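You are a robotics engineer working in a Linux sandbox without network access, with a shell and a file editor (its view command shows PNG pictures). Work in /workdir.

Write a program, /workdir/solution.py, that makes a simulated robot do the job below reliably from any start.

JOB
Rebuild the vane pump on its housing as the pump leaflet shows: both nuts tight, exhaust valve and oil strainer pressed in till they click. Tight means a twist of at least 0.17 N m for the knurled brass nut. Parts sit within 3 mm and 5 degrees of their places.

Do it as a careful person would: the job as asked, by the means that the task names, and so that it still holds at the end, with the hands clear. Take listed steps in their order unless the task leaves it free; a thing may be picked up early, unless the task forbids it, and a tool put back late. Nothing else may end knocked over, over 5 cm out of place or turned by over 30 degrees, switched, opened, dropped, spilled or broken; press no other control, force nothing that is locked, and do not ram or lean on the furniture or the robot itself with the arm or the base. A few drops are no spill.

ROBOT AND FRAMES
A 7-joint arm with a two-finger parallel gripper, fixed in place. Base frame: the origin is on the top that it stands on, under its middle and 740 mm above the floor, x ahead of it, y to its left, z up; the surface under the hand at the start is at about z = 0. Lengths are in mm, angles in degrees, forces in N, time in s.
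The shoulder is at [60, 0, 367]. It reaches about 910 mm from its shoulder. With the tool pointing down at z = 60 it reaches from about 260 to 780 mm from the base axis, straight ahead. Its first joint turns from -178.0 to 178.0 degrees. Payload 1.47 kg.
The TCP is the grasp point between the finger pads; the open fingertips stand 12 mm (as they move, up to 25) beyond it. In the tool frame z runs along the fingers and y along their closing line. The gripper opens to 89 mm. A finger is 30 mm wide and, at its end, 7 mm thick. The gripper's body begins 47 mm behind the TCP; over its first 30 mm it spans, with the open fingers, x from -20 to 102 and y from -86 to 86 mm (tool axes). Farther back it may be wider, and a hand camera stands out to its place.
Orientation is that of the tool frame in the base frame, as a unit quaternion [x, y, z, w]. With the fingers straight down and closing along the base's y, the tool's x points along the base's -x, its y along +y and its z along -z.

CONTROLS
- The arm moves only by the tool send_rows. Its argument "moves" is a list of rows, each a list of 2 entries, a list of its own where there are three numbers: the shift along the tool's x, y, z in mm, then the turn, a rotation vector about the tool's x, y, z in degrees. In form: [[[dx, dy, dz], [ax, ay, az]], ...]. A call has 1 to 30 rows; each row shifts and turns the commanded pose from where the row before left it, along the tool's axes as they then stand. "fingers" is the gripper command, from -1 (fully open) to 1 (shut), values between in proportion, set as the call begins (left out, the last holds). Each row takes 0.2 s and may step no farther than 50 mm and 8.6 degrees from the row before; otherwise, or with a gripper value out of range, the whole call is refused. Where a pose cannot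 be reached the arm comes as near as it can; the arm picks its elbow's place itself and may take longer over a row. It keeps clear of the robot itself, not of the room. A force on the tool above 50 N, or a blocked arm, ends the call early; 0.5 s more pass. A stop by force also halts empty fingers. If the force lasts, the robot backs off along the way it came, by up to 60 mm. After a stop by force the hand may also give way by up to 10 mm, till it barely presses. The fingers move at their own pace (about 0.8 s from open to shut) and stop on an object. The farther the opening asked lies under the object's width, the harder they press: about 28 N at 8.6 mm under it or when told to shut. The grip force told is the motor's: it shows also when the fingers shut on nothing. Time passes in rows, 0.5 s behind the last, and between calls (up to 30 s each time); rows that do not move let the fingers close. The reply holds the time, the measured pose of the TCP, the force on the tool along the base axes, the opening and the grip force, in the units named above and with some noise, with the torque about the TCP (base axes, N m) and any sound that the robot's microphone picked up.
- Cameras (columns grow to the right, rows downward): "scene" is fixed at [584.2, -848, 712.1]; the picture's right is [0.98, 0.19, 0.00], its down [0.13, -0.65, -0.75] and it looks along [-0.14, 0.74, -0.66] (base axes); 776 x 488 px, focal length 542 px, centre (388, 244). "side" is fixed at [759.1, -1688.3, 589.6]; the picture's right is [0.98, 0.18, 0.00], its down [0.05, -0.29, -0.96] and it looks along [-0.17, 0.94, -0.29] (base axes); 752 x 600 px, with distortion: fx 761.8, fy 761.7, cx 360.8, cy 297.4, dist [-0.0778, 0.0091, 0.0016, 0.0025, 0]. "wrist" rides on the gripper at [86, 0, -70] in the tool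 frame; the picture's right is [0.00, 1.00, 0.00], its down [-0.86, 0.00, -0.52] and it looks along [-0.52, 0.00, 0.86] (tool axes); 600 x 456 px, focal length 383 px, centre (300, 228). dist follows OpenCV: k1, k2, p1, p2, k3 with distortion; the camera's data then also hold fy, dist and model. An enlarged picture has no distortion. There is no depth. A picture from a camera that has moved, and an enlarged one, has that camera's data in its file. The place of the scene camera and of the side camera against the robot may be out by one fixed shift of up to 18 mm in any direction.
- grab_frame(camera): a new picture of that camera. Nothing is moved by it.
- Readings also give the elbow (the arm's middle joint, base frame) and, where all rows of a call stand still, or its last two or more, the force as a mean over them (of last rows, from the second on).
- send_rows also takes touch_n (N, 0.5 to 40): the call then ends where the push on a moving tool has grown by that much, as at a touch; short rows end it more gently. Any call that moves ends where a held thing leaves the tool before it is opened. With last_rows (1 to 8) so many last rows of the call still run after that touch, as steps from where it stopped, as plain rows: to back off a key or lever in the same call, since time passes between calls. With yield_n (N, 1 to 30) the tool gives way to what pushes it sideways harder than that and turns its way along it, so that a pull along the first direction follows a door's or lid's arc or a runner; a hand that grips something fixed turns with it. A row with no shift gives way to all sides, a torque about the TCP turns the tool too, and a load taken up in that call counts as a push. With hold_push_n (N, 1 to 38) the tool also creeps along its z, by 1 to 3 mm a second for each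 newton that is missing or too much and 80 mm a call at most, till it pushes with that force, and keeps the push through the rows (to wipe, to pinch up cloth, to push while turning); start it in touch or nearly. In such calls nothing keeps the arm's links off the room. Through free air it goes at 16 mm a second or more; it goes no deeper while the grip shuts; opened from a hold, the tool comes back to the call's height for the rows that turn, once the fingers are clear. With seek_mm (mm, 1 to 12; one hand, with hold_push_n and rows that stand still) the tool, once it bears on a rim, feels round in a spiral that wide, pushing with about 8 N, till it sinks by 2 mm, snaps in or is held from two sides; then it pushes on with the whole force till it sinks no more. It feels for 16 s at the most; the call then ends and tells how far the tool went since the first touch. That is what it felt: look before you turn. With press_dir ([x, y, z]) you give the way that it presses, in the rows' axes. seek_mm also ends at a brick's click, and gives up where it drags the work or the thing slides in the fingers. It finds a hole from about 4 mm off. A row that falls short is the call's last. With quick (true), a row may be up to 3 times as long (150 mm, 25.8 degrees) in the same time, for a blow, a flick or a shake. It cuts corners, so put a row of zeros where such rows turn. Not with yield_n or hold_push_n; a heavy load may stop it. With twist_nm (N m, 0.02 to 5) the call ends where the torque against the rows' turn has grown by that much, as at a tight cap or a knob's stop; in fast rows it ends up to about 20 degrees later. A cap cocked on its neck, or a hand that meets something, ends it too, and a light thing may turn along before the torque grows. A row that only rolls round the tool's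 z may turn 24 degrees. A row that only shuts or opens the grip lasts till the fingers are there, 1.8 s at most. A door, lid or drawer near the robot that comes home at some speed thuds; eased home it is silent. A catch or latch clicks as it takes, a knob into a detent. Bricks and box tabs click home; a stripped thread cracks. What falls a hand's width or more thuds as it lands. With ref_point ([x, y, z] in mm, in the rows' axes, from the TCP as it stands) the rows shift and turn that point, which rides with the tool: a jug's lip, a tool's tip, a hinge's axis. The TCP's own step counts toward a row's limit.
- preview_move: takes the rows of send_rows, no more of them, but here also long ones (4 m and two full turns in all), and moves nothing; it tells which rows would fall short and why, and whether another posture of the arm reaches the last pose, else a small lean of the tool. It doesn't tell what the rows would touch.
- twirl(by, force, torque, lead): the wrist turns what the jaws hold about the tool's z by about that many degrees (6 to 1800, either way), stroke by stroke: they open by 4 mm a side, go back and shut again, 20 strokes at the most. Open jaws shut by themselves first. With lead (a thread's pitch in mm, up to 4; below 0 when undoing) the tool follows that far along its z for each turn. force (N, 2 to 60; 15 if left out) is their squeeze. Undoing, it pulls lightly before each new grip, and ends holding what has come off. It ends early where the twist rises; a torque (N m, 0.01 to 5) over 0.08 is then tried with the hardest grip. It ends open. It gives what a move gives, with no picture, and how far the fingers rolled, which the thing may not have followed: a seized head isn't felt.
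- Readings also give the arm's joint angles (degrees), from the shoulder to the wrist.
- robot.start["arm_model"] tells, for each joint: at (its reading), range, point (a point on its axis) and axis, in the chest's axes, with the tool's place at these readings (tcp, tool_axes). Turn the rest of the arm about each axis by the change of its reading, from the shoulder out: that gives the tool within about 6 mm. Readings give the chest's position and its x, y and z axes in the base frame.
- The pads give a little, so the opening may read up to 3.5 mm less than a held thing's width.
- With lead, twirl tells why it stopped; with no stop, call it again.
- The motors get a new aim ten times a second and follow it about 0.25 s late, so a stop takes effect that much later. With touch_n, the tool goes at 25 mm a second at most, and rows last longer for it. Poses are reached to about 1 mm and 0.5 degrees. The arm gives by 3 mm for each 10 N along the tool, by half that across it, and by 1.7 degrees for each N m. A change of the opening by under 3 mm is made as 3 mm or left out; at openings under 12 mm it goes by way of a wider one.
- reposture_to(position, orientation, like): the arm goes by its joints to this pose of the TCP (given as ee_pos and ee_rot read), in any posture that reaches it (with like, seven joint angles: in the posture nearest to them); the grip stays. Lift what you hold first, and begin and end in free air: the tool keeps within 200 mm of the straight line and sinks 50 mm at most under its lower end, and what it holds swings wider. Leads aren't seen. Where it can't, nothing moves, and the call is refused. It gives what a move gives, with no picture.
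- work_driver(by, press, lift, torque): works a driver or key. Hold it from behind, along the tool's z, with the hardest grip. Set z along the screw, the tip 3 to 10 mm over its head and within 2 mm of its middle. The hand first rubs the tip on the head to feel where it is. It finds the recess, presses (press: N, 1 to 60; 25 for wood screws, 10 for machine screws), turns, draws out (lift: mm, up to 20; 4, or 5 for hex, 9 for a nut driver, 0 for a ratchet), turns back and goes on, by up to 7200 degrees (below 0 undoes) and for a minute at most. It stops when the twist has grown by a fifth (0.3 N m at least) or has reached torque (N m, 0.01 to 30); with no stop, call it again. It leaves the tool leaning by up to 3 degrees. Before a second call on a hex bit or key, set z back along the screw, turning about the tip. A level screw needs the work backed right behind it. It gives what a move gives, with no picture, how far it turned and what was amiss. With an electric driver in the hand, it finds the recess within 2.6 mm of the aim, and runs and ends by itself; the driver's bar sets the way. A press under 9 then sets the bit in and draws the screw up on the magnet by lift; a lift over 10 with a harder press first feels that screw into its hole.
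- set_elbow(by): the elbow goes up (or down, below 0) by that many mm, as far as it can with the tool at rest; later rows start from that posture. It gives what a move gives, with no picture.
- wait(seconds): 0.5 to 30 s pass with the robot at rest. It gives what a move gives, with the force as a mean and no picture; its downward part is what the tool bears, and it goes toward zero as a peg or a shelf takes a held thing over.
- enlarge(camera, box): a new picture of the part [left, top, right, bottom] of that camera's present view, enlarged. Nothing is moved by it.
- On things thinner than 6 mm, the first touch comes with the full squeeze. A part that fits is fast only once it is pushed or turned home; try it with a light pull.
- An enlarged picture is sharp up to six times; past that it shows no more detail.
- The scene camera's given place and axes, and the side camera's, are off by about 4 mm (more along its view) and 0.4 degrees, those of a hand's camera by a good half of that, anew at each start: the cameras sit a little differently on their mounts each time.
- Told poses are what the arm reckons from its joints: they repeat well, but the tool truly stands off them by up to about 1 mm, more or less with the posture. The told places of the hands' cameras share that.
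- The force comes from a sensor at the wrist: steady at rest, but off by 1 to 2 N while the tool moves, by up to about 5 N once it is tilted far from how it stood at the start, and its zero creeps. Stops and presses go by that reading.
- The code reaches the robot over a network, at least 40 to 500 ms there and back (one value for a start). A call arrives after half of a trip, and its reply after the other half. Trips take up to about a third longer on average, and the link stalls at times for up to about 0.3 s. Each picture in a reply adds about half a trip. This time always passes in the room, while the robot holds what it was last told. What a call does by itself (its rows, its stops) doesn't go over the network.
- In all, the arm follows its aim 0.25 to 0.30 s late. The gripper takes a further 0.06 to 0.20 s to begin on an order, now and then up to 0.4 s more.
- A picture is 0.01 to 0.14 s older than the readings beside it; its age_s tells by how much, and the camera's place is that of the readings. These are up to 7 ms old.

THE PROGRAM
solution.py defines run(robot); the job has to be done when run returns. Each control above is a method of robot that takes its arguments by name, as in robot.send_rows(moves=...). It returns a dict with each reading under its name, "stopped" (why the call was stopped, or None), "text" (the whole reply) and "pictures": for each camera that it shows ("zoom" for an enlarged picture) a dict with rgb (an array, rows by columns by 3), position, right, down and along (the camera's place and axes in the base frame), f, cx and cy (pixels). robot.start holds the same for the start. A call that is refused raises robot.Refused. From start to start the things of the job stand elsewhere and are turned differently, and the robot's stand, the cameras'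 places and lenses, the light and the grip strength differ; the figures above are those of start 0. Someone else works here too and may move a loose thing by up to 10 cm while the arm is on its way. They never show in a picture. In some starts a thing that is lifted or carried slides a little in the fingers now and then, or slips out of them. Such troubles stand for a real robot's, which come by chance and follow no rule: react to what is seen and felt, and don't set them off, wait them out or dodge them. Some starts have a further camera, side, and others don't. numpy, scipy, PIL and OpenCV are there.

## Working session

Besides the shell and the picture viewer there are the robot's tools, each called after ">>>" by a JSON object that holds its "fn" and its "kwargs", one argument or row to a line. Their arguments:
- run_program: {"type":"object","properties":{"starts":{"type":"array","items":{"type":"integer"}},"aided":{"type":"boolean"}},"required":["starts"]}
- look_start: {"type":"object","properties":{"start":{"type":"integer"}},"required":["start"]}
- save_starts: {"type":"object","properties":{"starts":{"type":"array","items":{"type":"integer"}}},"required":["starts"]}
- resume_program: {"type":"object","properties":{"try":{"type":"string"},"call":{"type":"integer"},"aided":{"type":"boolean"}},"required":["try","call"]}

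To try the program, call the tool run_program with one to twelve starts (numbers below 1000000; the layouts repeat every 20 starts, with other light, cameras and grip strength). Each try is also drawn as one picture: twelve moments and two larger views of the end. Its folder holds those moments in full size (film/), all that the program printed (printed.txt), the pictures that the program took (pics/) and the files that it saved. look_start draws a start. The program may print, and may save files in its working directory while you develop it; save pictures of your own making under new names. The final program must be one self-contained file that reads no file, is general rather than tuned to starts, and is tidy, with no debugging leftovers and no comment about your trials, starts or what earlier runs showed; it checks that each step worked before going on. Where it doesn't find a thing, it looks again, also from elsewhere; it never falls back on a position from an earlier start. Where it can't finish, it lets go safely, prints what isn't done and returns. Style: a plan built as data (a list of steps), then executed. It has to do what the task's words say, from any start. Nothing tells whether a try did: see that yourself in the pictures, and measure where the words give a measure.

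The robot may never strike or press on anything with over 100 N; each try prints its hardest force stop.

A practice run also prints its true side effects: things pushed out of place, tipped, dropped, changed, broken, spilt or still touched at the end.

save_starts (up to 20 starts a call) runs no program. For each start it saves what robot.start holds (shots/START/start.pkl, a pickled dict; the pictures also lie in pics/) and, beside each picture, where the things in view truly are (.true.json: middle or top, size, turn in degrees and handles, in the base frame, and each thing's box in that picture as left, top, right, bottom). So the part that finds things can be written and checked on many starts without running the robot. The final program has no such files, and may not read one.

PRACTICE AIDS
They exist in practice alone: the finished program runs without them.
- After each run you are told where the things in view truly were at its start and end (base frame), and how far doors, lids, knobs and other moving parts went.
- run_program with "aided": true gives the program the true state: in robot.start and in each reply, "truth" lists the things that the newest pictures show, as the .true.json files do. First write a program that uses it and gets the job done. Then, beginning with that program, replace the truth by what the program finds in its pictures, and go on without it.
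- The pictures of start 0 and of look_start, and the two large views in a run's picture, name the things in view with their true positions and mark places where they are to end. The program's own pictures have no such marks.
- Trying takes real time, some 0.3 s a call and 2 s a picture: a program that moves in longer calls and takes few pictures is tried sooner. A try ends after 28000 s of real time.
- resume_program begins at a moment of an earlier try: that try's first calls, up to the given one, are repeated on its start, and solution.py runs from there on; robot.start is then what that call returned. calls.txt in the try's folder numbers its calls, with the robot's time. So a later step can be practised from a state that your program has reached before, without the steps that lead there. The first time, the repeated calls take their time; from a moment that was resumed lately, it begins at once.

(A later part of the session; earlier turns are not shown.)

```bash
cd /workdir && cat src/g_world.py
```

```text
# ---------------------------------------------------------------- finding the parts

BELIEVABLE = 0.55
FARTHEST = 880.0


class Missing(Exception):
    """A part is nowhere on the bench."""


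class Part:
    """side is the bearing along which it was last seen; looks counts toward being sure of its pose."""

    def __init__(self, kind, frame, quality=1.0, side=0.0):
        self.kind, self.frame, self.quality, self.side, self.looks = kind, frame, quality, side, 1

    @property
    def middle(self):
        return carry(self.frame, self.kind.shape.middle)

    @property
    def skin(self):
        return carry(self.frame, self.kind.shape.skin)

    @property
    def floor(self):
        return self.skin[:, 2].min()

    def lies_like(self, other, tolerance=3.0):
        if other.kind is not self.kind or np.linalg.norm(other.middle - self.middle) > tolerance:
            return False
        if self.kind.round:
            return angle_between(self.frame[:3, 2], other.frame[:3, 2]) < 15
        return any(np.linalg.norm(change_between(self.frame @ twin, other.frame)[3:]) < 15 for twin in self.kind.twins)


def best_of(parts):
    return max(parts, key=lambda part: part.quality, default=None)


class Bench:
    """What is known to stand on the bench."""
    CELL = 6.0

    def __init__(self, shoulder):
        self.stand = stand_points(shoulder)
        self.pump = self.tray = self.leaflet = self.fence = None
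        self.loose, self.fitted, self.posts = [], [], []
        self.cells = at_height(grid(shoulder[:2] - 900, shoulder[:2] + 900, self.CELL), 0.0)

    def leaflet_points(self):
        across = np.linspace(-LEAFLET_WIDTH / 2, LEAFLET_WIDTH / 2, 36)[:, None, None] * EX
        face = across + np.linspace(0, 1, 26)[:, None] * LEAFLET_SLOPE
        foot = at_height(rectangle(LEAFLET_WIDTH / 2, LEAFLET_FOOT / 2, (0, LEAFLET_FOOT / 2), 6.0), 0.0)
        return carry(self.leaflet, np.vstack([face.reshape(-1, 3), leaflet_outline(0, 6.0), foot]))

    def obstacles(self, but=None):
        groups = [(self.stand, 8), (carry(self.pump, HOUSING.skin), 0), (carry(self.pump, SHAFT.skin), 0)]
        groups += [(part.skin, 0) for part in self.loose + self.fitted if part is not but]
        groups += [(points, 0) for points in self.posts] + [(carry(self.tray, TRAY.skin), 0), (self.leaflet_points(), 8)]
        return Obstacles(groups, self.fence)

    def assembly(self):
        """The pump as far as it is built: base, studs, shaft and the uppermost layer."""
        body, base, *posts = HOUSING.solids
        layers = [part for part in self.fitted if part.kind.flat]
        top = max((part.skin[:, 2].max() for part in layers if part.kind in lookalikes(PLATE)), default=body.high)
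        uppermost = [Placed(solid, inverse(self.pump) @ part.frame) for part in self.fitted
                     if part.skin[:, 2].max() > top - 2 and (part.kind.flat or part.kind.round) for solid in part.kind.shape.solids]
        if top > body.high:
            body = Prism([eared_outline()], body.low, top - 1)
            body.sharp_edges = join_edges([])
        return Shape(body, base, *posts, *uppermost)

    def floor_at(self, points):
        """Height of the bench, the tray, the housing's base or the pump under each point."""
        floors = np.zeros(np.shape(points)[:-1])
        slabs = [(BASE, self.pump), (TRAY.solids[0], self.tray), (HOUSING.solids[0], self.pump)]
        slabs += [(part.kind.shape.solids[0], part.frame) for part in self.fitted if part.kind.flat]
        for slab, frame in slabs:
            local = carry(inverse(frame), points)
            over = slab.inside(at_height(local[..., :2], slab.high - 1))
            floors = np.maximum(floors, over * (slab.high + frame[2, 3]))
        return floors

    def cells_in(self, view, border=3):
        seen = view.holds(view.project(self.cells), border)
        seen[seen] = view.shows(self.cells[seen])
        return seen

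    def bare_cells(self, view):
        """The cells in which a view shows the bare bench."""
        bare = self.cells_in(view)
        bare[bare] = view.sample(cv2.medianBlur(np.uint8(view.tinted(BENCH)), 3), self.cells[bare])
        return bare

    def distances(self, point):
        return np.linalg.norm(self.cells[..., :2] - point[:2], axis=2)

    def add(self, part):
        """Notes a loose part, unless a fitted one or one that was seen better is in its place."""
        def overlaps(other):
            return np.linalg.norm(other.middle - part.middle) < 0.9 * min(other.kind.shape.radius, part.kind.shape.radius)
        rivals = [other for other in self.loose if overlaps(other)]
        if not any(map(overlaps, self.fitted)) and all(other.quality < part.quality for other in rivals):
            self.loose = [other for other in self.loose if other not in rivals] + [part]


def likeness(view, kind, frame):
    """How well a picture bears out a part in this pose, from 0 to 1."""
    shown = view.holds(view.project(carry(frame, kind.shape.skin[::5]))).mean()
    return (agreement(view, kind.shape, frame) * min(1.0, 0.4 + 1.5 * colour_share(view, kind.shape, kind.tint, frame))
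            * min(1.0, shown + 0.25 * kind.flat) ** 2)


def settle(view, kind, frame):
    """Fits a part that lies still near a pose."""
    doubt = 0.0
    if kind.flat:
        free = fit([view], kind.shape, frame, (5, 5, 8, 0, 0, 4))
        top, rise = carry(free, kind.face), free[2, 3] - frame[2, 3]
        frame, doubt = shifted(free, view.ground(view.project(top), top[2] - rise) - top), (rise / 14) ** 2
    frame = fit([view], kind.shape, frame, (3, 3, 0.05, 0, 0, 6))
    return Part(kind, frame, likeness(view, kind, frame) - doubt, bearing(frame[:3, 3] - view.eye))


def spot(view, kind, bench, anyhow=False):
    """Parts of a kind that a view may show; with anyhow, also those that have fallen and lie oddly."""
    marks = []
    if kind.circles:
        centres = circle_centres(view, kind.circles, kind.face[2] + kind.perch * (1 - anyhow / 2))
        marks += [(centre, kind.face, [0]) for centre in centres]
    if anyhow or not kind.circles:
        rests = range(bool(kind.circles), len(kind.rests))
        marks += [(centre, kind.shape.middle, rests) for centre in blob_centres(view, kind.tint, kind.shape.radius)]
    for centre, mark, rests in marks:
        floors = set(bench.floor_at(centre + at_height(rectangle(8, 8, step=20), 0.0)).round())
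        if kind.perch:
            perched = kind.flat or TRAY_TOP in floors
            floors = ({kind.perch} if perched else set()) | (floors if anyhow else set())
        for floor, rest in product(floors, rests):
            frames = [kind.resting(rest, centre, floor, yaw) for yaw in kind.yaws(rest)]
            frames = [shifted(frame, view.ground(view.project(centre), carry(frame, mark)[2]) - carry(frame, mark))
                      for frame in frames]
            if mark is kind.face and colour_share(view, kind.shape, kind.tint, frames[0]) < 0.2:
                continue
            for frame in best_matches(view, kind.shape, frames, 2 if mark is kind.face else 8, 1 if kind.flat else 3):
                yield settle(view, kind, frame)


def sift(view, parts):
    """The believable ones of these parts; of those that overlap in the view, the best."""
    kept = []
    for part in sorted(parts, key=lambda part: -part.quality - 0.2 * part.kind.flat):
        taken = [view.project(np.vstack([other.skin, other.middle])) for other in kept]
        gaps = [np.linalg.norm(pixels - view.project(part.middle), axis=1).min() for pixels in taken]
        if part.quality > BELIEVABLE and min(gaps, default=np.inf) > 5 * view.scale(part.middle):
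            kept.append(part)
    return kept


class Eyes:
    """Takes pictures, and moves the hand's camera to where it can."""

    def __init__(self, robot, arm, bench):
        self.robot, self.arm, self.bench = robot, arm, bench
        self.wrist, self.scene = (Camera(robot.start["pictures"][name]) for name in ("wrist", "scene"))

    def overview(self):
        return View(self.robot.grab_frame(camera="scene")["pictures"]["scene"], self.scene)

    def snap(self, point, radius):
        """An enlarged picture from the hand's camera of all within radius of a point."""
        lens = self.robot.start["pictures"]["wrist"]
        size = np.array(lens["rgb"].shape[1::-1])
        local = carry(inverse(self.arm.tool @ CAMERA), point)
        centre = local[:2] / local[2] * lens["f"] + (lens["cx"], lens["cy"])
        half = size / 2 * np.clip(radius / local[2] * lens["f"] / (size[1] / 2), 1 / 6, 1)
        centre = centre.clip(half, size - half)
        box = np.rint([*(centre - half), *(centre + half)]).astype(int).tolist()
        picture = self.robot.enlarge(camera="wrist", box=box)["pictures"]["zoom"]
        view = View(picture, self.wrist)
        view.screens.append((hand_at(self.arm.opening), view.tool))
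        self.arm.agree_with(view.tool)
        return view

    def viewpoints(self, point, distance, side=None, slant=28.0):
        """Tool poses that show a point from a distance, best first; side is the bearing to look along."""
        kinematics, options = self.arm.kinematics, []
        for way in range(0, 360, 20):
            for angle in (8, 18, 28, 38, 48, 58):
                frame = tool_pose((0, 0, 0), way + 180, np.cross(-EZ, at_height(polar(angle - 19, way), 0.0)))
                eye = point - distance * np.array([*polar(np.sin(np.radians(angle)), way), -np.cos(np.radians(angle))])
                frame = shifted(frame, eye - (frame @ CAMERA)[:3, 3])
                roll = wrap(kinematics.azimuth(frame) - way - 180)
                astray = max(0.0, np.linalg.norm((frame - self.bench.pump)[:2, 3]) - 300)
                cost = 4 * abs(angle - slant) + astray
                cost += 0.3 * abs(roll - self.arm.joints[6]) if side is None else 3 * abs(wrap(way - side))
                if abs(roll) < 160 and astray < 200 and kinematics.within_reach(frame):
                    options.append((cost, frame))
        return [frame for _, frame in sorted(options, key=lambda option: option[0])]

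    def look(self, point, radius, distance, side=None, slant=28.0):
        obstacles, hand = self.bench.obstacles(), hand_at(self.arm.opening)
        roomy = (frame for frame in self.viewpoints(point, distance, side, slant) if obstacles.hand_room(hand, frame) > 20)
        for frame in islice(roomy, 12):
            try:
                self.arm.travel(frame, obstacles)
            except NoWay:
                continue
            return self.snap(point, radius)
        raise NoWay("there is no place to look from")


class Finder:
    """Looks for the things of the job and keeps the bench's lists up to date."""

    def __init__(self, eyes, kinds):
        self.eyes, self.arm, self.bench, self.kinds = eyes, eyes.arm, eyes.bench, kinds
        self.promise = None

    def find_fixtures(self):
        """Finds housing, tray, leaflet and bench."""
        bench, view = self.bench, self.eyes.overview()
        base, score = find_base(view, view.ground(view.size / 2), 500)
        bench.pump = base
        bench.tray, tray_score = find_tray(view, base[:3, 3], 400)
        bench.leaflet, leaflet_score = find_leaflet(view, base[:3, 3], 420)
        note('fixtures', score, tray_score, leaflet_score)
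        if min(score, tray_score, leaflet_score) < 0.35:
            raise Trouble("housing, tray and leaflet are not all to be seen")
        self.outline_bench(view)
        self.measure_housing()
        error = (carry(bench.pump, (*BASE.loops[0].mean(0), 0)) - base[:3, 3]) * (1, 1, 0)
        bench.tray, bench.leaflet = shifted(bench.tray, error), shifted(bench.leaflet, error)
        self.eyes.scene.error[:3] += error @ view.told[:3, :3]
        self.outline_bench(view)

    def outline_bench(self, view):
        """Finds the edges of the bench top, and how promising each place on it is in a search for parts."""
        bench = self.bench
        bare = ndimage.binary_opening(bench.bare_cells(view), iterations=2)
        patches, _ = ndimage.label(bare)
        bench.fence = Fence(bench.cells[patches == np.bincount(patches[bare]).argmax()])
        x, y, _ = np.moveaxis(carry(inverse(bench.leaflet), bench.cells), -1, 0)
        reach = bench.distances(self.arm.kinematics.shoulder)
        free = (reach > 115) & (reach < FARTHEST) & ~((abs(x) < LEAFLET_WIDTH / 2) & (y > 0))
        free &= bench.fence.room(bench.cells) > 0
        self.promise = free * np.where(ndimage.binary_erosion(bare, iterations=3), 0.15, 1.0)

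    def measure_housing(self):
        """Fits the housing from four sides, which also tells how the hand's camera sits on its mount."""
        bench, eyes = self.bench, self.eyes
        views = [eyes.look(carry(bench.pump, EZ * 40), 120, 380)]
        frames = [bench.pump @ pose(yaw=yaw + half) for yaw in range(-9, 10, 3) for half in (0, 180)]
        frames = [fit(views, HOUSING, frame, (5, 5, 5, 0, 0, 3), 4) for frame in best_matches(views[0], HOUSING, frames, 40)]
        bench.pump = max(frames, key=lambda frame: agreement(views[0], HOUSING, frame))
        if agreement(views[0], HOUSING, bench.pump) < 0.5:
            raise Trouble("the housing is not where it seemed to be")
        sides = self.arm.kinematics.azimuth(bench.pump) + 180 + np.copysign(1, self.arm.joints[6]) * np.array([-140, -50, 50, 140])
        for side, distance, slant in zip(sides, (210, 260, 210, 260), (18, 38, 38, 18)):
            views.insert(0, eyes.look(carry(bench.pump, EZ * 55), 70, distance, side, slant))
        for reach in (12, 3):
            on_bench = shifted(bench.pump, -EZ * bench.pump[2, 3])
            bench.pump = fit(views, HOUSING, on_bench, (5, 5, 0, 0, 0, 2), reach, (3, 3, 4, 0.4, 0.4, 0.4))
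        note('housing', eyes.wrist.error, bench.pump[:3, 3], turn_vector(bench.pump), np.array([agreement(w, HOUSING, bench.pump) for w in views]))
        if np.median([agreement(view, HOUSING, bench.pump) for view in views]) < 0.5:
            raise Trouble("the views of the housing do not agree")
        note('shaft', max(range(-90, 90, 5), key=lambda y: sum(agreement(view, SHAFT, bench.pump @ pose(yaw=y)) for view in views[:4])))

    def note_parts(self, view, kinds, anyhow=False):
        parts = [part for kind in kinds for part in spot(view, kind, self.bench, anyhow)]
        for part in sift(view, parts):
            in_pump = part.kind.flat and np.linalg.norm((part.frame - self.bench.pump)[:2, 3]) < 45
            if not in_pump and np.linalg.norm((part.middle - self.arm.kinematics.shoulder)[:2]) < FARTHEST:
                self.bench.add(part)
                note('  saw', part.kind.name, part.middle, part.kind.rest_of(part.frame)[0], part.quality)

    def sweep(self, centre, distance=450.0, slant=28.0):
        """Views that between them cover the bench, beginning round a point."""
        bench = self.bench
        wanted = self.promise * np.exp(-bench.distances(centre) / 130)
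        for _ in range(45):
            if not wanted.any():
                return
            point = bench.cells.reshape(-1, 3)[ndimage.gaussian_filter(wanted, 0.15 * distance / bench.CELL).argmax()]
            nearest = bench.cells[wanted > 0][bench.distances(point)[wanted > 0].argmin()]
            wanted[bench.distances(nearest) < 35] = 0
            try:
                view = self.eyes.look(point, 0.38 * distance, distance, slant=slant)
            except NoWay:
                wanted[bench.distances(point) < 80] = 0
                continue
            wanted[bench.cells_in(view, 42)] = 0
            yield view

    def survey(self):
        """Looks over the bench till every part of the job has been seen."""
        for view in islice(self.sweep(self.bench.pump[:3, 3]), 16):
            self.note_parts(view, dict.fromkeys(self.kinds))
            if not Counter(self.kinds) - Counter(part.kind for part in self.bench.loose if part.quality > 0.7):
                return

    def look_again(self, kind, point, side=None):
        """Takes a close look for a part near a point."""
        radius = kind.shape.radius + 35
        self.note_parts(self.eyes.look(point, radius, 200 + 1.5 * radius, side), lookalikes(kind), anyhow=True)

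    def verify(self, part):
        """Looks at a small part from another side, since one view can deceive about how it lies."""
        self.bench.loose.remove(part)
        inward = bearing(self.bench.pump[:3, 3] - part.middle)
        side = max((part.side + 70, part.side - 70), key=lambda way: abs(wrap(way - inward)))
        self.look_again(part.kind, part.middle, side)
        for other in self.bench.loose:
            if other.lies_like(part):
                other.looks = 3
            elif other.kind is part.kind and np.linalg.norm(other.middle - part.middle) < 12:
                other.looks = part.looks + 1

    def known(self, kind, least=0.0):
        parts = [part for part in self.bench.loose if part.kind is kind and part.quality > least]
        return max(parts, key=lambda part: part.quality + 0.1 * part.looks, default=None)

    def search(self, kind, near):
        """Searches outward from a point, from two heights, till a part of this kind is seen."""
        for distance, slant in ((400, 28), (330, 8)):
            for view in self.sweep(near, distance, slant):
                self.note_parts(view, lookalikes(kind), anyhow=True)
                if self.known(kind, 0.7):
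                    return
            if self.known(kind):
                return
        raise Missing(f"no {kind.name} is to be seen")

    def find(self, kind, near):
        """A loose part of this kind, seen well enough to plan a grasp."""
        for _ in range(10):
            part = self.known(kind)
            if part is None:
                self.search(kind, near)
            elif part.looks >= 3 or kind.circles and kind.rest_of(part.frame)[0] == 0:
                return part
            else:
                self.verify(part)
        raise Trouble(f"it is not clear how the {kind.name} lies")
```

```bash
cd /workdir && cat src/h_grasp.py src/z_run.py dev/hooks.py dev/show.sh dev/rc.sh dev/resume.sh
```

```text
# ---------------------------------------------------------------- choosing a grasp

HOVER = 45.0
TIP_CLEARANCE = 1.0


@dataclass
class Grasp:
    """hold is the part's pose in the tool frame; goal is its pose when it is let go."""
    grip: Grip
    hold: np.ndarray
    goal: np.ndarray

    @property
    def opening(self):
        return min(FULL_OPENING, max(12.5, self.grip.width + 2 * self.grip.gap))

    def tool_for(self, frame):
        return frame @ inverse(self.hold)


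class Planner:
    """Finds the ways in which a part can be taken from where it lies.

    In the pump it is to be let go at seat, after a way down of length rise, with the fingertips above level.
    """
    TILTS = range(-64, 65, 8)

    def __init__(self, kinematics, bench, part, seat, level, rise):
        self.kinematics, self.part, self.seat, self.level, self.rise = kinematics, part, seat, level, rise
        self.obstacles = bench.obstacles(but=part)
        self.floor = min(part.floor, bench.floor_at(part.middle))
        self.rooms = {}

    def strain(self, tool):
        """How awkward a tool pose is for the arm."""
        if tool[2, 2] > -0.39 or abs(tool[2, 1]) > 0.1 or not self.kinematics.within_reach(tool):
            return np.inf
        lean, heading = split(tool)
        roll = abs(wrap(self.kinematics.azimuth(tool) - heading))
        return np.linalg.norm(lean) + 0.03 * roll + 0.5 * max(0.0, roll - 140)

    def directions(self, grip):
        """The turns of the tool, in the part's frame, that give a grip, with their strain at the pick."""
        frame = self.part.frame
        for (rank, way), sign in product(enumerate(grip.ways or level_ways(range(0, 180, 15))), (1, -1)):
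            closing = frame[:3, :3] @ way * sign
            for tilt in self.TILTS if abs(closing[2]) < 0.1 else ():
                along = turn(closing * tilt) @ unit(closing * closing[2] - EZ)
                rotation = np.column_stack([np.cross(closing, along), closing, along])
                strain = self.strain(pose(carry(frame, grip.point) - along * (tip_length(grip.width) - grip.least), rotation))
                if np.isfinite(strain):
                    yield frame[:3, :3].T @ rotation, strain + 0.3 * rank * bool(grip.ways)

    def options(self, grips, goals, floor):
        """All grasps in which the fingertips stay above the floors at both ends, with their costs."""
        for grip in grips:
            offsets = np.array(grip.offsets, float)
            for rotation, strain in self.directions(grip):
                fingers = pose(grip.point, rotation)
                hold = pose(EZ * tip_length(grip.width)) @ inverse(fingers)
                for goal in goals:
                    cost, depths = strain + 1.5 * self.strain(goal @ fingers), grip.depth
                    if not np.isfinite(cost):
                        continue
                    for frame, level in ((self.part.frame, self.floor), (goal, floor)):
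                        across, _, along, height = frame[2] @ fingers
                        corners = height - offsets * across - FINGER_HALF_WIDTH * abs(across)
                        depths = np.minimum(depths, (corners - level - TIP_CLEARANCE) / -along)
                    for offset, depth in zip(offsets, depths):
                        if depth >= grip.least:
                            yield (cost + max(offset / 2, -2 * offset) + 25 * (1 - depth / grip.depth),
                                   Grasp(grip, shifted(hold, (offset, 0, -depth)), goal))

    def room(self, grasp, frame, rise):
        """The room that the hand has at a pose of the part and on the way up from it; below 0 if the arm can't."""
        tool = grasp.tool_for(frame)
        key = (*tool[:3, 3].round(), *tool[:3, :2].round(2).flat, grasp.opening)
        if key not in self.rooms:
            room = np.inf
            for height, width in product((0, 12, 30), (grasp.opening, grasp.grip.width)):
                if room > 0:
                    room = min(room, self.obstacles.hand_room(hand_at(width), shifted(tool, EZ * height)))
            for end in (tool, shifted(tool, EZ * rise)):
                if room > 0:
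                    joints = self.kinematics.natural(end)
                    if not self.kinematics.allows(joints, 5) or self.obstacles.link_room(self.kinematics.link_points(joints)) < 0:
                        room = -1.0
            self.rooms[key] = room
        return self.rooms[key]

    def grasps(self, grips, goals, floor=0.0, rise=HOVER):
        """Workable grasps, best first. rise is the length of the way down to the goals."""
        found, skin = [], self.part.kind.shape.skin[::3]
        for cost, grasp in sorted(self.options(grips, goals, floor), key=lambda option: option[0]):
            if len(found) >= 12 and (cost > min(total for total, _ in found) or len(found) >= 60):
                break
            pick = self.room(grasp, self.part.frame, HOVER)
            place = self.room(grasp, grasp.goal, rise) if pick > 0.7 else -1.0
            if place > 0.7 and hand_at(grasp.grip.width).distance(carry(grasp.hold, skin)).min() > -0.3:
                found.append((cost + 20 / pick + 20 / place, grasp))
        return [grasp for _, grasp in sorted(found, key=lambda option: option[0])]

    def fitting_grasps(self):
        kind = self.part.kind
        twins = [pose(yaw=yaw) for yaw in range(0, 360, 15)] if kind.round else kind.twins
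        return self.grasps([grip for grip in kind.grips if grip.fitting], [self.seat @ twin for twin in twins], self.level, self.rise)

    def rough_grips(self):
        """Grips of a lying round part by its two outermost points in any level direction."""
        frame, skin = self.part.frame, self.part.kind.shape.skin
        for way in level_ways(range(0, 180, 6)) @ frame[:3, :3]:
            extent = skin @ way
            ends = [skin[abs(extent - end) < 0.3].mean(0) for end in (extent.min(), extent.max())]
            if angle_between(way, ends[1] - ends[0]) < 25:
                yield Grip(np.mean(ends, 0), np.ptp(extent), 3, 7, [way], 3.5, (0, 4, -4, 7, -7, 9, -9))

    def turnings(self, places):
        """Grips and goals that set the part down turned further upright."""
        kind = self.part.kind
        for rest, drop, place in product(range(kind.stemmed, kind.rest_of(self.part.frame)[0]), (0.0, 4.5), places):
            yield kind.grips, [kind.resting(rest, place, drop, yaw) @ twin for yaw in range(0, 360, 20) for twin in kind.twins]

    def shiftings(self, places):
        """Grips and goals that set the part down as it lies."""
        kind, rotation = self.part.kind, self.part.frame[:3, :3]
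        for grips, place in product((kind.grips, list(self.rough_grips()) if kind.round else []), places):
            yield grips, [kind.grounded(turn(EZ * yaw) @ rotation, place, 0.0) for yaw in range(0, 360, 20)]

    def leads_on(self, frame, places):
        """Whether the part, lying about so on the bench, could be fitted or turned further upright."""
        later, kind = copy(self), self.part.kind
        for yaw in (-12, 12):
            later.part, later.floor = Part(kind, nudged(frame, (0, 0, 0, 0, 0, yaw))), 0.0
            if not (later.fitting_grasps() or any(later.grasps(*choice) for choice in later.turnings(places))):
                return False
        return True

    def staging_grasps(self, places):
        """Grasps that bring the part to one of these places on the bench, from where it is easier to take."""
        makeshift = []
        for grips, goals in chain(self.turnings(places), self.shiftings(places)):
            while grasps := self.grasps(grips, goals):
                makeshift, best = makeshift or grasps, grasps[0].goal
                if self.leads_on(best, places):
                    return grasps
                goals = [goal for goal in goals if np.linalg.norm(change_between(best, goal)[3:]) > 50]
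        return makeshift


# ---------------------------------------------------------------- the plan

def stage(rotor, ring, vane, level, height):
    return [Step(rotor, (0, 0, level), mouth=SHAFT_TOP - level),
            Step(ring, (0, 0, level), mouth=STUD_TOP - level),
            *(Step(vane, (x, 0, level), mouth=height, proud=8.5, host=rotor) for x in (-19.9, 19.9))]


def make_plan():
    """The leaflet's steps, in its order."""
    return [Step(SEAL, (0, 0, 28), mouth=SHAFT_TOP - 28, proud=5.2, finish=Fitter.press_flush),
            *stage(TALL_ROTOR, TALL_RING, BROWN_VANE, 34, 26),
            Step(PLATE, (0, 0, 60), mouth=STUD_TOP - 60, proud=2),
            *stage(SHORT_ROTOR, SHORT_RING, GREEN_VANE, 66, 16),
            Step(COVER, (0, 0, 82), mouth=STUD_TOP - 82),
            *(Step(WASHER, (*stud, 90), mouth=STUD_TOP - 90, proud=3.5) for stud in STUDS),
            *(Step(NUT, (*stud, 92), mouth=STUD_TOP - 92, proud=5.5, finish=Fitter.tighten) for stud in STUDS),
            Step(STRAINER, (*STRAINER_PORT, 90), mouth=7, proud=4.6, finish=Fitter.press_in, host=COVER),
            Step(VALVE, (*VALVE_PORT, 90), mouth=7, proud=4.6, finish=Fitter.press_in, host=COVER)]


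def execute(fitter, plan):
    for step in plan:
        note('=====', step.kind.name, fitter)
        fitter.carry_out(step)


def run(robot):
    plan = make_plan()
    fitter = Fitter(robot, [step.kind for step in plan])
    fitter.finder.find_fixtures()
    fitter.finder.survey()
    execute(fitter, plan)

# ======== DEV HOOKS
import time as _time, pickle as _pickle, traceback as _tb
np.set_printoptions(precision=2,suppress=True,linewidth=220)
_log=open('log.txt','w');_calls=open('rcalls.txt','w');_S=dict(n=0,t0=_time.time(),t=0,views=[])
def note(*a):
    if a and isinstance(a[-1],Fitter):
        f=a[-1];b=f.bench;a=a[:-1]
        _S.setdefault('states',{})[_S['n']]=dict(aim=f.arm.aim,error=f.eyes.wrist.error.copy(),serror=f.eyes.scene.error.copy(),wb=f.eyes.wrist.bench,sb=f.eyes.scene.bench,pump=b.pump,tray=b.tray,leaflet=b.leaflet,fence=vars(b.fence),posts=b.posts,bias=f.arm.bias,promise=np.float16(f.finder.promise),
            loose=[(p.kind.name,p.frame,p.quality) for p in b.loose],fitted=[(p.kind.name,p.frame,p.quality) for p in b.fitted])
        _pickle.dump(_S['states'],open('states.pkl','wb'))
    print(f"[{_S['n']} {_S['t']:.0f}s]",*[round(float(x),2) if isinstance(x,(float,np.floating)) else x for x in a],file=_log,flush=True)
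class _Spy:
    def __init__(s,r): s._r=r;s.start=r.start;s.Refused=r.Refused
    def __getattr__(s,name):
        def call(**k):
            _S['n']+=1
            kk={a:b for a,b in k.items() if a!='moves'}
            if 'moves' in k: kk['rows']=len(k['moves']);kk['sum']=np.sum(k['moves'],0).round(1).ravel().tolist()
            try: r=getattr(s._r,name)(**k)
            except s._r.Refused as e:
                print(_S['n'],name,kk,'REFUSED',e,file=_calls,flush=True);note('REFUSED',name,e);raise
            _S['t']=r.get('time_s',_S['t'])
            if r.get('truth'): _S['truth']=r['truth']
            skip=('stops so far','hardest press','taken','time_s','ee_','wrist_force','moment','opening','grasp_force','joint','elbow','chest','mean force')
            extra=[l for l in r['text'].split('\n') if not l.startswith(skip) and 'cx and cy' not in l]
            extra=' | '.join(extra).replace("the force on the tool changed by as much as was asked; the commanded pose now lies on the row's line, as far along as the tool got",'TOUCH')
            print(_S['n'],name,kk,*[r[x] for x in('ee_pos','wrist_force','moment','opening','grasp_force','joint angles') if x in r],extra,file=_calls,flush=True)
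            if extra and not extra.endswith('TOUCH') and not (name=='preview_move' and 'would fall' not in extra): note('  >',name,extra[:260])
            return r
        return call
_snap=Eyes.snap
def _snap2(self,point,radius):
    v=_snap(self,point,radius);_S['views'].append(dict(call=_S['n'],tool=self.arm.tool,opening=self.arm.opening,point=point,radius=radius,error=self.wrist.error.copy(),bench=self.wrist.bench,told=v.told,f=v.focal,c=v.centre,
        pump=self.bench.pump,tray=self.bench.tray,leaflet=self.bench.leaflet,loose=[(p.kind.name,p.frame) for p in self.bench.loose],fitted=[(p.kind.name,p.frame) for p in self.bench.fitted]))
    _pickle.dump(_S['views'],open('views.pkl','wb'));return v
Eyes.snap=_snap2
_run=run
def run(robot):
    if 'arm_model' in robot.start and not _S.get('resume'): _pickle.dump(robot.start,open('start.pkl','wb'))
    try: _run(_Spy(robot))
    except BaseException as e: note(_tb.format_exc());print("CRASH",repr(e)[:150])
    finally: note('real',round(_time.time()-_S['t0']),'cpu',round(_time.process_time()),'pics',len(_S['views']))
#!/bin/bash
# dev/show.sh RUN FROM-pattern [lines] : compact log
sed -n "/${2:-.}/,\$p" /workdir/runs/$1/log.txt | sed -E 's/array\(//g; s/np.float64//g; s/([0-9]\.[0-9]{2})[0-9]+/\1/g; s/ +/ /g; s/; the commanded pose.*//' | grep -v -e 'hardest at 50 N$' -e '\] straighten' -e '\] ->' | cut -c1-${W:-170} | head -${3:-100}
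#!/bin/bash
# dev/rc.sh RUN from to : compact calls
sed -n "$2,$3p" /workdir/runs/$1/rcalls.txt | sed -E "s/'press_dir': \[[^]]*\],? ?//; s/send_rows //; s/'//g; s/([0-9]\.[0-9]{2})[0-9]+/\1/g; s/, /,/g; s/stops so far: [0-9]+,the hardest at [0-9]+ N//; s/-0\.0\b/0/g; s/\.0\b//g" | cut -c1-${W:-230}
#!/bin/bash
# dev/resume.sh RUN CALL : builds a solution.py that goes on from the state saved at that call
cat > /tmp/resume.py <<E
_S['resume']=1
def _run(robot):
    d='/workdir/runs/$1/';st=_pickle.load(open(d+'states.pkl','rb'))[$2];now=robot.start
    robot.start=_pickle.load(open(d+'start.pkl','rb'));_pickle.dump(robot.start,open('start.pkl','wb'));_S['n']=$2
    plan=make_plan();f=Fitter(robot,[s.kind for s in plan]);K={s.kind.name:s.kind for s in plan};b=f.bench
    f.arm.bias=st['bias'];f.arm.pictures=4;f.arm.take_in(robot.wait(seconds=.5))
    f.eyes.wrist.error,f.eyes.scene.error=st['error'],st['serror'];b.pump,b.tray,b.leaflet=st['pump'],st['tray'],st['leaflet'];f.finder.promise=np.float64(st['promise'])
    b.fence=Fence(np.eye(3));vars(b.fence).update(st['fence']);b.posts=st['posts']
    b.loose=[Part(K[n],x,q) for n,x,q in st['loose']];b.fitted=[Part(K[n],x,q) for n,x,q in st['fitted']]
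    execute(f,plan[len(b.fitted):${3:-99}])
E
python3 /workdir/dev/build.py /tmp/resume.py
```

```bash
cd /workdir && cat src/i_work.py
```

```text
# ---------------------------------------------------------------- handling the parts

class Handler:
    """Picks parts up, carries them and sets them down. spot is where the part in work was last known to be."""

    def __init__(self, finder):
        self.finder, self.eyes, self.arm, self.bench = finder, finder.eyes, finder.arm, finder.bench
        self.kind = self.grasp = self.spot = None

    @property
    def frame(self):
        """The pose of the held part."""
        return self.arm.tool @ self.grasp.hold

    def rise(self, height, speed=80.0):
        self.arm.move(shifted(self.arm.aim, EZ * height), speed)

    def approach(self, part, grasps):
        """Brings the open hand over a part for the first of these grasps that the arm can get to."""
        obstacles = self.bench.obstacles()
        for grasp in grasps[:10]:
            tool = grasp.tool_for(part.frame)
            if abs(self.arm.opening - grasp.opening) > 3:
                self.arm.open_to(grasp.opening)
            try:
                self.arm.travel(shifted(tool, EZ * HOVER), obstacles, onward=[tool])
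            except NoWay:
                continue
            note('grasp', part.kind.name, grasp.grip.width, carry(grasp.hold, grasp.grip.point), 'pick', np.linalg.norm(split(tool)[0]), split(tool)[1], 'place', np.linalg.norm(split(grasp.tool_for(grasp.goal))[0]), split(grasp.tool_for(grasp.goal))[1])
            return grasp
        raise NoWay(f"the hand cannot get at the {part.kind.name}")

    def confirm(self, part):
        """Takes a last look at a part from just above it and gives it as it lies now."""
        kind = part.kind
        view = self.eyes.snap(part.middle, kind.shape.radius + 15)
        self.bench.loose.remove(part)
        seen = best_of(settle(view, kind, frame) for frame in [part.frame] + best_matches(view, kind.shape, [part.frame], 6))
        note('hover', seen.middle, seen.quality)
        if seen.quality < 0.9:
            rival = best_of([seen] + [other for alike in lookalikes(kind) for other in spot(view, alike, self.bench, True)])
            if rival.quality > max(BELIEVABLE, seen.quality + 0.05) and not seen.lies_like(rival):
                note('rival', rival.kind.name, rival.middle, rival.kind.rest_of(rival.frame), rival.quality)
                self.bench.add(rival)
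                raise Trouble(f"the {kind.name} lies otherwise than it seemed")
        if seen.quality < BELIEVABLE:
            raise Trouble(f"the {kind.name} is not where it was seen")
        if not part.lies_like(seen, 7):
            self.bench.add(seen)
            raise Trouble(f"the {kind.name} has moved")
        return seen

    def pick(self, part, grasps):
        arm = self.arm
        self.spot = part.middle
        grasp = self.approach(part, grasps)
        part = self.confirm(part)
        tool = grasp.tool_for(part.frame)
        tips = carry(tool, hand_at(grasp.opening).corners)[:, 2].min()
        above = shifted(tool, EZ * (part.skin[:, 2].max() - tips + 5))
        arm.move(above, 60)
        if not arm.follow(arm.straight(arm.corrected(tool), 12) + [arm.corrected(tool)] * 2, touch_n=4):
            if arm.tool[2, 3] - tool[2, 3] > 1.2:
                raise Trouble(f"the fingers met something beside the {part.kind.name}")
        point = carry(inverse(arm.tool) @ part.frame, grasp.grip.point) * (1, 0, 1)
        hold = shifted(grasp.hold, point - carry(grasp.hold, grasp.grip.point))
        self.kind, self.grasp = part.kind, Grasp(grasp.grip, hold, grasp.goal)
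        arm.open_to(grasp.grip.width - 10)
        note('gripped', arm.opening, arm.reading['grasp_force'], arm.force, 'err', (arm.tool - tool)[:3, 3])
        if not self.holding():
            arm.open_to(grasp.opening)
            raise Trouble(f"the fingers did not close on the {part.kind.name} as they should")
        if part.floor > self.bench.floor_at(part.middle) + 4:
            self.bench.posts.append(part.skin)
        free = shifted(arm.aim, EZ * 12)
        arm.glide(arm.straight(free, 25) + arm.straight(shifted(arm.aim, EZ * HOVER), 80, free))
        self.check_grip()

    def holding(self):
        return self.grasp is not None and -3.6 < self.arm.opening - self.grasp.grip.width < 1.6

    def check_grip(self):
        self.spot = self.frame[:3, 3]
        if not self.holding():
            raise Trouble(f"the {self.kind.name} has left the fingers")

    def carry_over(self, rise):
        tool = self.grasp.tool_for(self.grasp.goal)
        try:
            self.arm.travel(shifted(tool, EZ * rise), self.bench.obstacles(), (self.kind.shape, self.grasp.hold), [tool])
        finally:
            self.check_grip()

    def measure_hold(self, view=None):
        """Fits the held part in a picture, allowing for its having slid up or down between the pads."""
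        grasp, shape = self.grasp, self.kind.shape
        view = view or self.eyes.snap(carry(self.frame, shape.middle), shape.radius + 15)
        axes = view.tool[:3, :3]

        def fitted(sink, ways, slack, reach):
            frame = shifted(view.tool @ grasp.hold, -EZ * sink)
            lever = frame[:3, :3] @ -grasp.grip.point
            basis = np.block([[ways, np.radians(np.cross(axes.T, lever)).T], [np.zeros((3, 3)), axes]])
            frame = fit([view], shape, frame, basis * slack, reach)
            return agreement(view, shape, frame), inverse(view.tool) @ frame

        quality, hold = fitted(0, axes, (0.5, 0.15, 0.3, 0.05, 0.1, 0.5), 1.0)
        note('held', carry(hold, grasp.grip.point) - carry(grasp.hold, grasp.grip.point), turn_vector(hold @ inverse(grasp.hold)), quality)
        if quality < 0.85:
            ways = np.column_stack([np.cross(axes[:, 1], EZ), axes[:, 1], EZ])
            slid = max((fitted(sink, ways, (0.5, 0.15, 2, 0.05, 5, 1), 2.0) for sink in (0, 3, 6, 9, -3)), key=lambda match: match[0])
            note('  slid?', carry(slid[1], grasp.grip.point) - carry(grasp.hold, grasp.grip.point), turn_vector(slid[1] @ inverse(grasp.hold)), slid[0])
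            if slid[0] > max(quality + 0.12, 0.6):
                quality, hold = slid
        if quality > 0.45:
            grasp.hold = hold
        view.screens.append((shape, view.tool @ grasp.hold))

    def descend(self, tool, height, touch):
        """Goes down to just past a tool pose, feeling its way from that height on; slow at first and at last."""
        arm = self.arm
        arm.move(shifted(tool, EZ * (height + 9)), 60)
        goal, frames, left = arm.corrected(tool), [], height + 9
        while left > -1.2:
            left -= 1.0 if min(height - left - 6, left - 4) < 0 else 3.0
            frames.append(shifted(goal, EZ * left))
        arm.follow(frames, touch_n=touch)
        note('  lower', (arm.tool - tool)[:3, 3], arm.force, bool(arm.reading['stopped']))

    def release(self):
        self.arm.ease()
        if self.grasp:
            self.spot = self.frame[:3, 3]
            self.arm.open_to(self.grasp.opening)
            self.grasp = None

    def free_spots(self, part):
        """Places on the bare bench, in easy reach and with room for the hand, nearest first."""
        bench = self.bench
        bare = ndimage.binary_closing(bench.bare_cells(self.eyes.overview()))
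        cells = np.rint((bench.obstacles(but=part).points[:, :2] - bench.cells[0, 0, :2]) / bench.CELL).astype(int)
        bare[tuple(cells.clip(0, len(bare) - 1).T[::-1])] = False
        room = ndimage.distance_transform_edt(bare) * bench.CELL - part.kind.shape.radius
        reach = bench.distances(self.arm.kinematics.shoulder)
        cost = bench.distances(part.middle) / 4 + abs(reach - 470).clip(60) - 4 * room.clip(0, 60)
        cost[room < 15] = np.inf
        while np.isfinite(cost.min()):
            place = bench.cells.reshape(-1, 3)[cost.argmin()]
            cost[bench.distances(place) < 110] = np.inf
            yield place

    def restage(self, planner):
        """Sets a part down where it is easier to take, turned further upright if that can be done."""
        part = planner.part
        grasps = planner.staging_grasps(list(islice(self.free_spots(part), 6)))
        note('restage', part.kind.rest_of(part.frame), [part.kind.rest_of(g.goal) for g in grasps[:1]])
        self.pick(part, grasps)
        self.set_down()

    def set_down(self):
        kind = self.kind
        self.carry_over(HOVER)
        self.measure_hold()
        self.descend(shifted(self.grasp.tool_for(self.grasp.goal), -EZ), 4, 1.5)
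        self.release()
        self.rise(HOVER)
        self.finder.look_again(kind, self.spot)

    def put_away(self):
        """Sets the held part down on the bench, the way up that it was to be let go."""
        kind, goal = self.kind, self.grasp.goal
        for place, yaw in product(islice(self.free_spots(Part(kind, self.frame)), 3), (0, 60, -60, 120, -120)):
            self.grasp.goal = kind.grounded(turn(EZ * yaw) @ goal[:3, :3], place, 0.0)
            try:
                return self.set_down()
            except NoWay:
                if not self.grasp:
                    return None
        raise NoWay(f"there is no place to set the {kind.name} down")

    def get_clear(self):
        """After a mishap: draws the hand up out of the work and empties it."""
        arm = self.arm
        arm.ease()
        if not self.holding():
            self.release()
        lowest = carry(arm.tool, hand_at(arm.opening).corners)[:, 2].min()
        if self.grasp:
            lowest = min(lowest, carry(self.frame, self.kind.shape.skin)[:, 2].min())
        clear = STUD_TOP + 25 if np.linalg.norm((arm.tool - self.bench.pump)[:2, 3]) < 90 else HOVER + 10
        if lowest < clear - 3:
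            self.rise(clear - lowest, 30 if self.grasp else 60)
        if self.grasp:
            self.put_away()


# ---------------------------------------------------------------- fitting the parts

@dataclass
class Step:
    """A part and its seat in the pump's frame.

    mouth is how far above its seat the part first meets the pump; proud, how far above its
    seat it is carried. finish is what is done to it from there. host is the fitted part that
    takes it, where that is not the housing.
    """
    kind: Kind
    seat: tuple
    mouth: float
    proud: float = 0.0
    finish: Callable = None
    host: Kind = None


class Fitter:
    """Carries out the steps. pump is the pump's pose as last seen from close by."""
    TRIES = 8

    def __init__(self, robot, kinds):
        self.robot, self.arm = robot, Arm(robot)
        self.bench = Bench(self.arm.kinematics.shoulder)
        self.eyes = Eyes(robot, self.arm, self.bench)
        self.finder = Finder(self.eyes, kinds)
        self.hand = Handler(self.finder)
        self.pump = None

    def seat_of(self, step):
        """A step's seat in the pump's frame, following its host's play."""
        for part in self.bench.fitted:
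            if part.kind is step.host:
                host = inverse(self.bench.pump) @ part.frame
                return pose(host[:3, 3] * (1, 1, 0), yaw=wrap(bearing(host[:3, 0]), 180)) @ pose(step.seat)
        return pose(step.seat)

    def measure_pump(self, view):
        assembly = self.bench.assembly()
        frame = fit([view], assembly, self.bench.pump, (0.7, 0.7, 0.3, 0, 0, 0.2), 1.8)
        note('pump', (frame - self.bench.pump)[:3, 3], turn_vector(frame @ inverse(self.bench.pump))[2], agreement(view, assembly, frame))
        self.pump = frame if agreement(view, assembly, frame) > 0.45 else self.bench.pump

    def planner_for(self, part, step):
        seat = self.bench.pump @ self.seat_of(step)
        around = self.bench.floor_at(carry(self.bench.pump, at_height([(0, 20), (0, 40)], 0.0))).min()
        return Planner(self.arm.kinematics, self.bench, part, shifted(seat, EZ * step.proud), max(seat[2, 3], around), self.rise_for(step))

    @staticmethod
    def rise_for(step):
        """How far above its goal a part is clear of the studs."""
        return max(HOVER, STUD_TOP + 22 - step.seat[2] - step.proud - step.kind.shape.skin[:, 2].min())

    def fetch(self, step):
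        """Takes the step's part in a grasp that can fit it, setting it down in between if need be."""
        for _ in range(5):
            part = self.finder.find(step.kind, self.hand.spot)
            planner = self.planner_for(part, step)
            try:
                return self.hand.pick(part, planner.fitting_grasps())
            except NoWay:
                self.hand.restage(planner)
        raise Trouble(f"the {step.kind.name} cannot be taken the right way")

    def height(self, step):
        """How far the held part is above its seat."""
        middle = step.kind.shape.middle
        return carry(self.hand.frame, middle)[2] - carry(self.pump @ self.seat_of(step), middle)[2]

    def insert(self, step):
        """Brings the held part over the pump and lowers it; where it is stopped short, feels for the way in."""
        hand, grasp = self.hand, self.hand.grasp
        hand.carry_over(self.rise_for(step))
        view = self.eyes.snap(carry(hand.frame, step.kind.shape.middle) - EZ * 25, 62)
        hand.measure_hold(view)
        self.measure_pump(view)
        hand.descend(grasp.tool_for(self.pump @ inverse(self.bench.pump) @ grasp.goal), step.mouth - step.proud, 3.5)
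        for remedy in (lambda: self.arm.seek(2.5, 6), hand.measure_hold, lambda: self.arm.seek(4, 6), hand.measure_hold):
            if not self.is_down(step):
                remedy()
                note('  remedy', self.height(step), self.arm.force)
        if not self.is_down(step):
            raise Trouble(f"the {step.kind.name} does not go in")

    def is_down(self, step):
        self.hand.check_grip()
        return self.height(step) < step.proud + 1.3

    def fingertips_over(self, point, heading, opening):
        """The upright tool pose with the fingertips at a point of the pump's frame."""
        return tool_pose(carry(self.pump, point) + EZ * tip_length(opening), heading)

    def fingertip_height(self):
        return self.arm.tool[2, 3] - tip_length(self.arm.opening) - self.pump[2, 3]

    def reach_for(self, point, opening, headings):
        """Brings the empty hand, upright, with its fingertips to a point of the pump's frame."""
        arm, obstacles = self.arm, self.bench.obstacles()
        self.hand.release()
        self.hand.get_clear()
        arm.open_to(opening)
        for heading in headings:
            tool = self.fingertips_over(point, heading, opening)
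            if obstacles.hand_room(hand_at(opening), tool) > 1:
                arm.travel(shifted(tool, EZ * (STUD_TOP + 25 - point[2])), obstacles, onward=[tool])
                return arm.move(tool, 50)
        raise Trouble("there is no room for the hand at the pump")

    def press_flush(self, step):
        """Pushes the seal into its recess with a fingertip at each side of the shaft."""
        arm, level = self.arm, HOUSING.solids[0].high
        headings = bearing(self.pump[:3, 0]) + np.array([0, 180])
        self.reach_for(EZ * (level + 10), 17.5, sorted(headings, key=lambda h: abs(wrap(h - arm.kinematics.azimuth(self.pump)))))
        arm.feel(shifted(arm.aim, -EZ * 11), 8, 3)
        for force in (24, 36):
            arm.push(force, 12)
            note('press', force, self.fingertip_height(), arm.force)
            if self.fingertip_height() < level + 1.2:
                return
        raise Trouble("the seal does not go flush")

    def tighten(self, step):
        """Runs a nut down its thread till the twist is well over what counts as tight."""
        arm = self.arm
        self.reach_for(np.add(step.seat, EZ * (step.proud + 7)), 35, [arm.kinematics.azimuth(self.pump) + 40])
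        for _ in range(4):
            reply = arm.take_in(self.robot.twirl(by=1800, force=15, torque=NUT_TWIST, lead=NUT_LEAD))
            note('twirl', self.fingertip_height(), arm.joints, arm.opening, arm.force, {k: v for k, v in reply.items() if k not in ('pictures', 'text', 'truth', 'ee_pos', 'ee_rot', 'joint angles', 'elbow', 'chest position', 'chest axes')})
            if reply["stopped"]:
                break

    def press_in(self, step):
        """Pushes a plug home till it clicks: in the grip, and if that is not enough, with the shut fingers."""
        arm = self.arm
        for force in (15, 26, 37):
            if self.hand.holding() and "click" not in arm.heard:
                arm.push(force, 8)
                note('push', force, self.height(step), arm.force, arm.opening, arm.tool[:3, 3])
        if "click" in arm.heard:
            return
        top = carry(self.seat_of(step), step.kind.face + EZ * (step.proud + 4))
        self.reach_for(top, 0, [arm.kinematics.azimuth(self.pump)])
        arm.feel(shifted(arm.aim, -EZ * 10), 6, 3)
        arm.push(38, 15)
        note('press', self.fingertip_height(), arm.force)

    def sight(self, view, step, height):
        """The step's part, if the view shows it at that height over its seat."""
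        kind, seat = step.kind, shifted(self.seat_of(step), EZ * height)
        view.screens[1:] = [(kind.shape, self.pump @ seat)]
        self.measure_pump(view)
        view.screens[1:] = [(self.bench.assembly(), self.pump), (SHAFT, self.pump)]
        frame = fit([view], kind.crown, self.pump @ seat, (1, 1, 0.2, 0, 0, 2), 1.5)
        found = inverse(self.pump) @ frame
        error, quality = change_between(seat, found), agreement(view, kind.crown, frame)
        note('sight', height, error, quality, colour_share(view, kind.crown, kind.tint, frame))
        if quality > 0.5 and colour_share(view, kind.crown, kind.tint, frame) > 0.3 and np.linalg.norm(error[:3]) < 2.5:
            return Part(kind, self.bench.pump @ found)
        return None

    def inspect(self, step, heights):
        """Looks for the part at these heights over its seat: from where the hand is, then from two sides."""
        point, radius = carry(self.pump @ self.seat_of(step), step.kind.shape.middle), max(45, step.kind.shape.radius + 12)
        across = bearing(self.pump[:3, 1])
        for side in (None, across, across + 180):
            view = self.eyes.snap(point, radius) if side is None else self.eyes.look(point, radius, 220, side)
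            for height in heights:
                part = self.sight(view, step, height)
                if part:
                    return part
        return None

    def carry_out(self, step):
        """Does a step, trying again after a mishap."""
        hand = self.hand
        hand.spot, self.pump, brought = self.bench.pump[:3, 3], self.bench.pump, False
        for left in reversed(range(self.TRIES)):
            try:
                hand.get_clear()
                if not (brought and self.inspect(step, (0, step.proud) if step.finish else (0,))):
                    brought = False
                    self.fetch(step)
                    brought, self.arm.heard = True, ""
                    self.insert(step)
                if step.finish:
                    step.finish(self, step)
                hand.release()
                hand.get_clear()
                part = self.inspect(step, (0,))
                if part:
                    return self.bench.fitted.append(part)
                raise Trouble(f"the {step.kind.name} is not seen at its seat")
            except Trouble as trouble:
                note('TROUBLE', trouble)
                if not left:
                    raise
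```

```bash
cd /workdir && dev/show.sh 013_start22 '===== washer' 70
```

```text
[330 707s] ===== washer
[333 714s] grasp washer 18 [ 0. 0. 22.3] pick 0.0 15.0 place 0.0 44.9
[334 714s] hover [700.39 187.19 21. ] 1.0
[337 721s] gripped 16.8 23.7 [-0.14 -0.05 -0.03] err [-0.02 -0.03 -0.24]
[341 728s] held [ 0.12 -0.03 -0.01] [ 0. -0.01 -0. ] 0.9
[341 728s] pump [ 0.09 -0.39 0.04] -0.02 0.71
[343 733s] lower [ 0.11 -0.27 15.46] [-0.3 -0.1 0. ] True
[344 752s] > send_rows the tool went since the first touch: [-1.6, -0.1, -0.3]
[344 752s] remedy 1.67 [-0.29 -0.66 5.34]
[348 757s] pump [ 0.19 -0.48 0.07] -0.04 0.89
[348 757s] sight 0 [-0.17 0.13 0. 0. 0. 0. ] 0.24 0.0
[351 762s] pump [ 0.12 0.25 -0.16] 0.04 0.69
[351 762s] sight 0 [-0.4 0.01 0. 0. 0. 0. ] 0.7 0.0
[354 769s] pump [ 0.17 -0.35 0.01] 0.03 0.71
[354 769s] sight 0 [-0.16 0.76 -0.01 0. 0. -0. ] 0.5 0.0
[354 769s] TROUBLE the washer is not seen at its seat
[355 769s] pump [ 0.16 -0.37 0.01] 0.01 0.71
[355 769s] sight 0 [-0.19 0.74 -0.01 0. 0. -0. ] 0.5 1.0
[358 776s] pump [-0.03 0.23 -0.17] 0.08 0.64
[358 776s] sight 0 [-0.41 -0.06 -0. 0. 0. 0. ] 0.65 0.0
[361 782s] pump [ 0.21 -0.49 0.02] -0.0 0.7
[361 782s] sight 0 [-0.16 0.76 -0.01 0. 0. -0. ] 0.45 0.0
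[363 787s] grasp washer 18 [ 0. 0. 22.3] pick 0.0 15.0 place 0.0 44.9
[364 787s] hover [640.3 190.16 21. ] 1.0
[367 794s] gripped 16.8 21.8 [-0.1 0.08 0.25] err [ 0.27 -0.55 -0.08]
[371 801s] held [-0.39 -0.01 -0.15] [ 0. -0. 0.] 0.92
[371 801s] pump [ 0.18 -0.47 0.07] -0.05 0.65
[373 806s] lower [ 0.78 0.52 16.57] [0. 0.2 0.4] True
[374 812s] > send_rows the tool went since the first touch: [-2.0, -1.5, -17.7] | stopped in row 3: it sank and bears again, or is held from two sides
[374 812s] remedy 2.67 [0. 0. 4.27]
[378 818s] pump [-0.23 -0.39 0.09] -0.04 0.8
[378 818s] sight 0 [ 0.03 -0.06 0. 0. 0. 0. ] 0.14 0.0
[381 823s] pump [-0.13 0.01 -0.19] 0.05 0.74
[381 823s] sight 0 [ 0.07 0.43 0.01 0. 0. -0. ] 0.65 0.0
[384 830s] pump [ 0.09 -0.22 -0.01] -0.01 0.73
[384 830s] sight 0 [ 0.22 0.35 -0.01 0. 0. 0. ] 0.4 0.0
[384 830s] TROUBLE the washer is not seen at its seat
[385 830s] pump [ 0.09 -0.28 0. ] -0.01 0.73
[385 830s] sight 0 [ 0.22 0.35 -0.01 0. 0. -0. ] 0.4 0.0
[388 837s] pump [-0.01 0.18 -0.19] 0.08 0.71
[388 837s] sight 0 [0.06 0.39 0.01 0. 0. 0. ] 0.6 0.0
[391 843s] pump [ 0. -0.33 0.01] -0.0 0.74
[391 843s] sight 0 [ 0.21 0.38 -0.01 0. 0. -0. ] 0.4 0.0
[397 849s] saw washer [430.88 68.39 1. ] 0 0.55
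[404 860s] noway [109.11 247.53 276.29] ([-12.21, 14.55, 0. ]), 39.99) [ 71.21 -26.43 -0.78 149.33 9.56 73.82 26.52] [ 54.8 39. -5.5 65.5 1.9 84.5 -10.1]
[404 860s] noway [133.85 204.69 276.29] ([-6.5 , 17.85, 0. ]), 20.00) [ 59.41 -36.66 -1.22 156.51 11.33 75.48 34.18] [ 54.8 39. -5.5 65.5 1.9 84.5 -10.1]
[404 860s] noway [ 70.7 215.3 296.82] ([-5.79, 6.89, 0. ]), 40.0) [ 81.93 -47.11 -0.81 158.7 5.54 75.29 39.59] [ 54.8 39. -5.5 65.5 1.9 84.5 -10.1]
[404 860s] noway [ 46.15 235.91 296.82] ([-7.79, 4.5 , 0. ]), 60.00) [ 89.89 -40.29 -0.57 155. 4.23 73.19 27.92] [ 54.8 39. -5.5 65.5 1.9 84.5 -10.1]
[404 860s] noway [ 71.22 279.33 276.29] ([-16.45, 9.5 , 0. ]), 60.00) [ 82.52 -19.27 -0.4 143.13 7.23 73.9 18.96] [ 54.8 39. -5.5 65.5 1.9 84.5 -10.1]
[407 864s] saw washer [-254.28 75.65 1. ] 0 0.64
[407 864s] saw washer [-269.21 13.84 1. ] 0 0.59
[407 864s] saw washer [-300.52 117.38 1. ] 0 0.58
[411 872s] saw washer [563.8 593.95 1. ] 0 0.73
[411 872s] saw washer [497.89 593.39 1. ] 0 0.67
[412 872s] restage (0, 0.0) []
[412 872s] TROUBLE the hand cannot get at the washer
[413 872s] restage (0, 0.0) []
[413 872s] TROUBLE the hand cannot get at the washer
[414 872s] restage (0, 0.0) []
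[414 872s] TROUBLE the hand cannot get at the washer
[415 872s] restage (0, 0.0) []
[415 872s] TROUBLE the hand cannot get at the washer
[416 872s] restage (0, 0.0) []
[416 872s] TROUBLE the hand cannot get at the washer
[417 872s] restage (0, 0.0) []
[417 872s] TROUBLE the hand cannot get at the washer
[417 872s] Traceback (most recent call last):
 File "solution.py", line 1890, in fetch
 return self.hand.pick(part, planner.fitting_grasps())
 ~~~~~~~~~~~~~~^^^^^^^^^^^^^^^^^^^^^^^^^^^^^^^^
```

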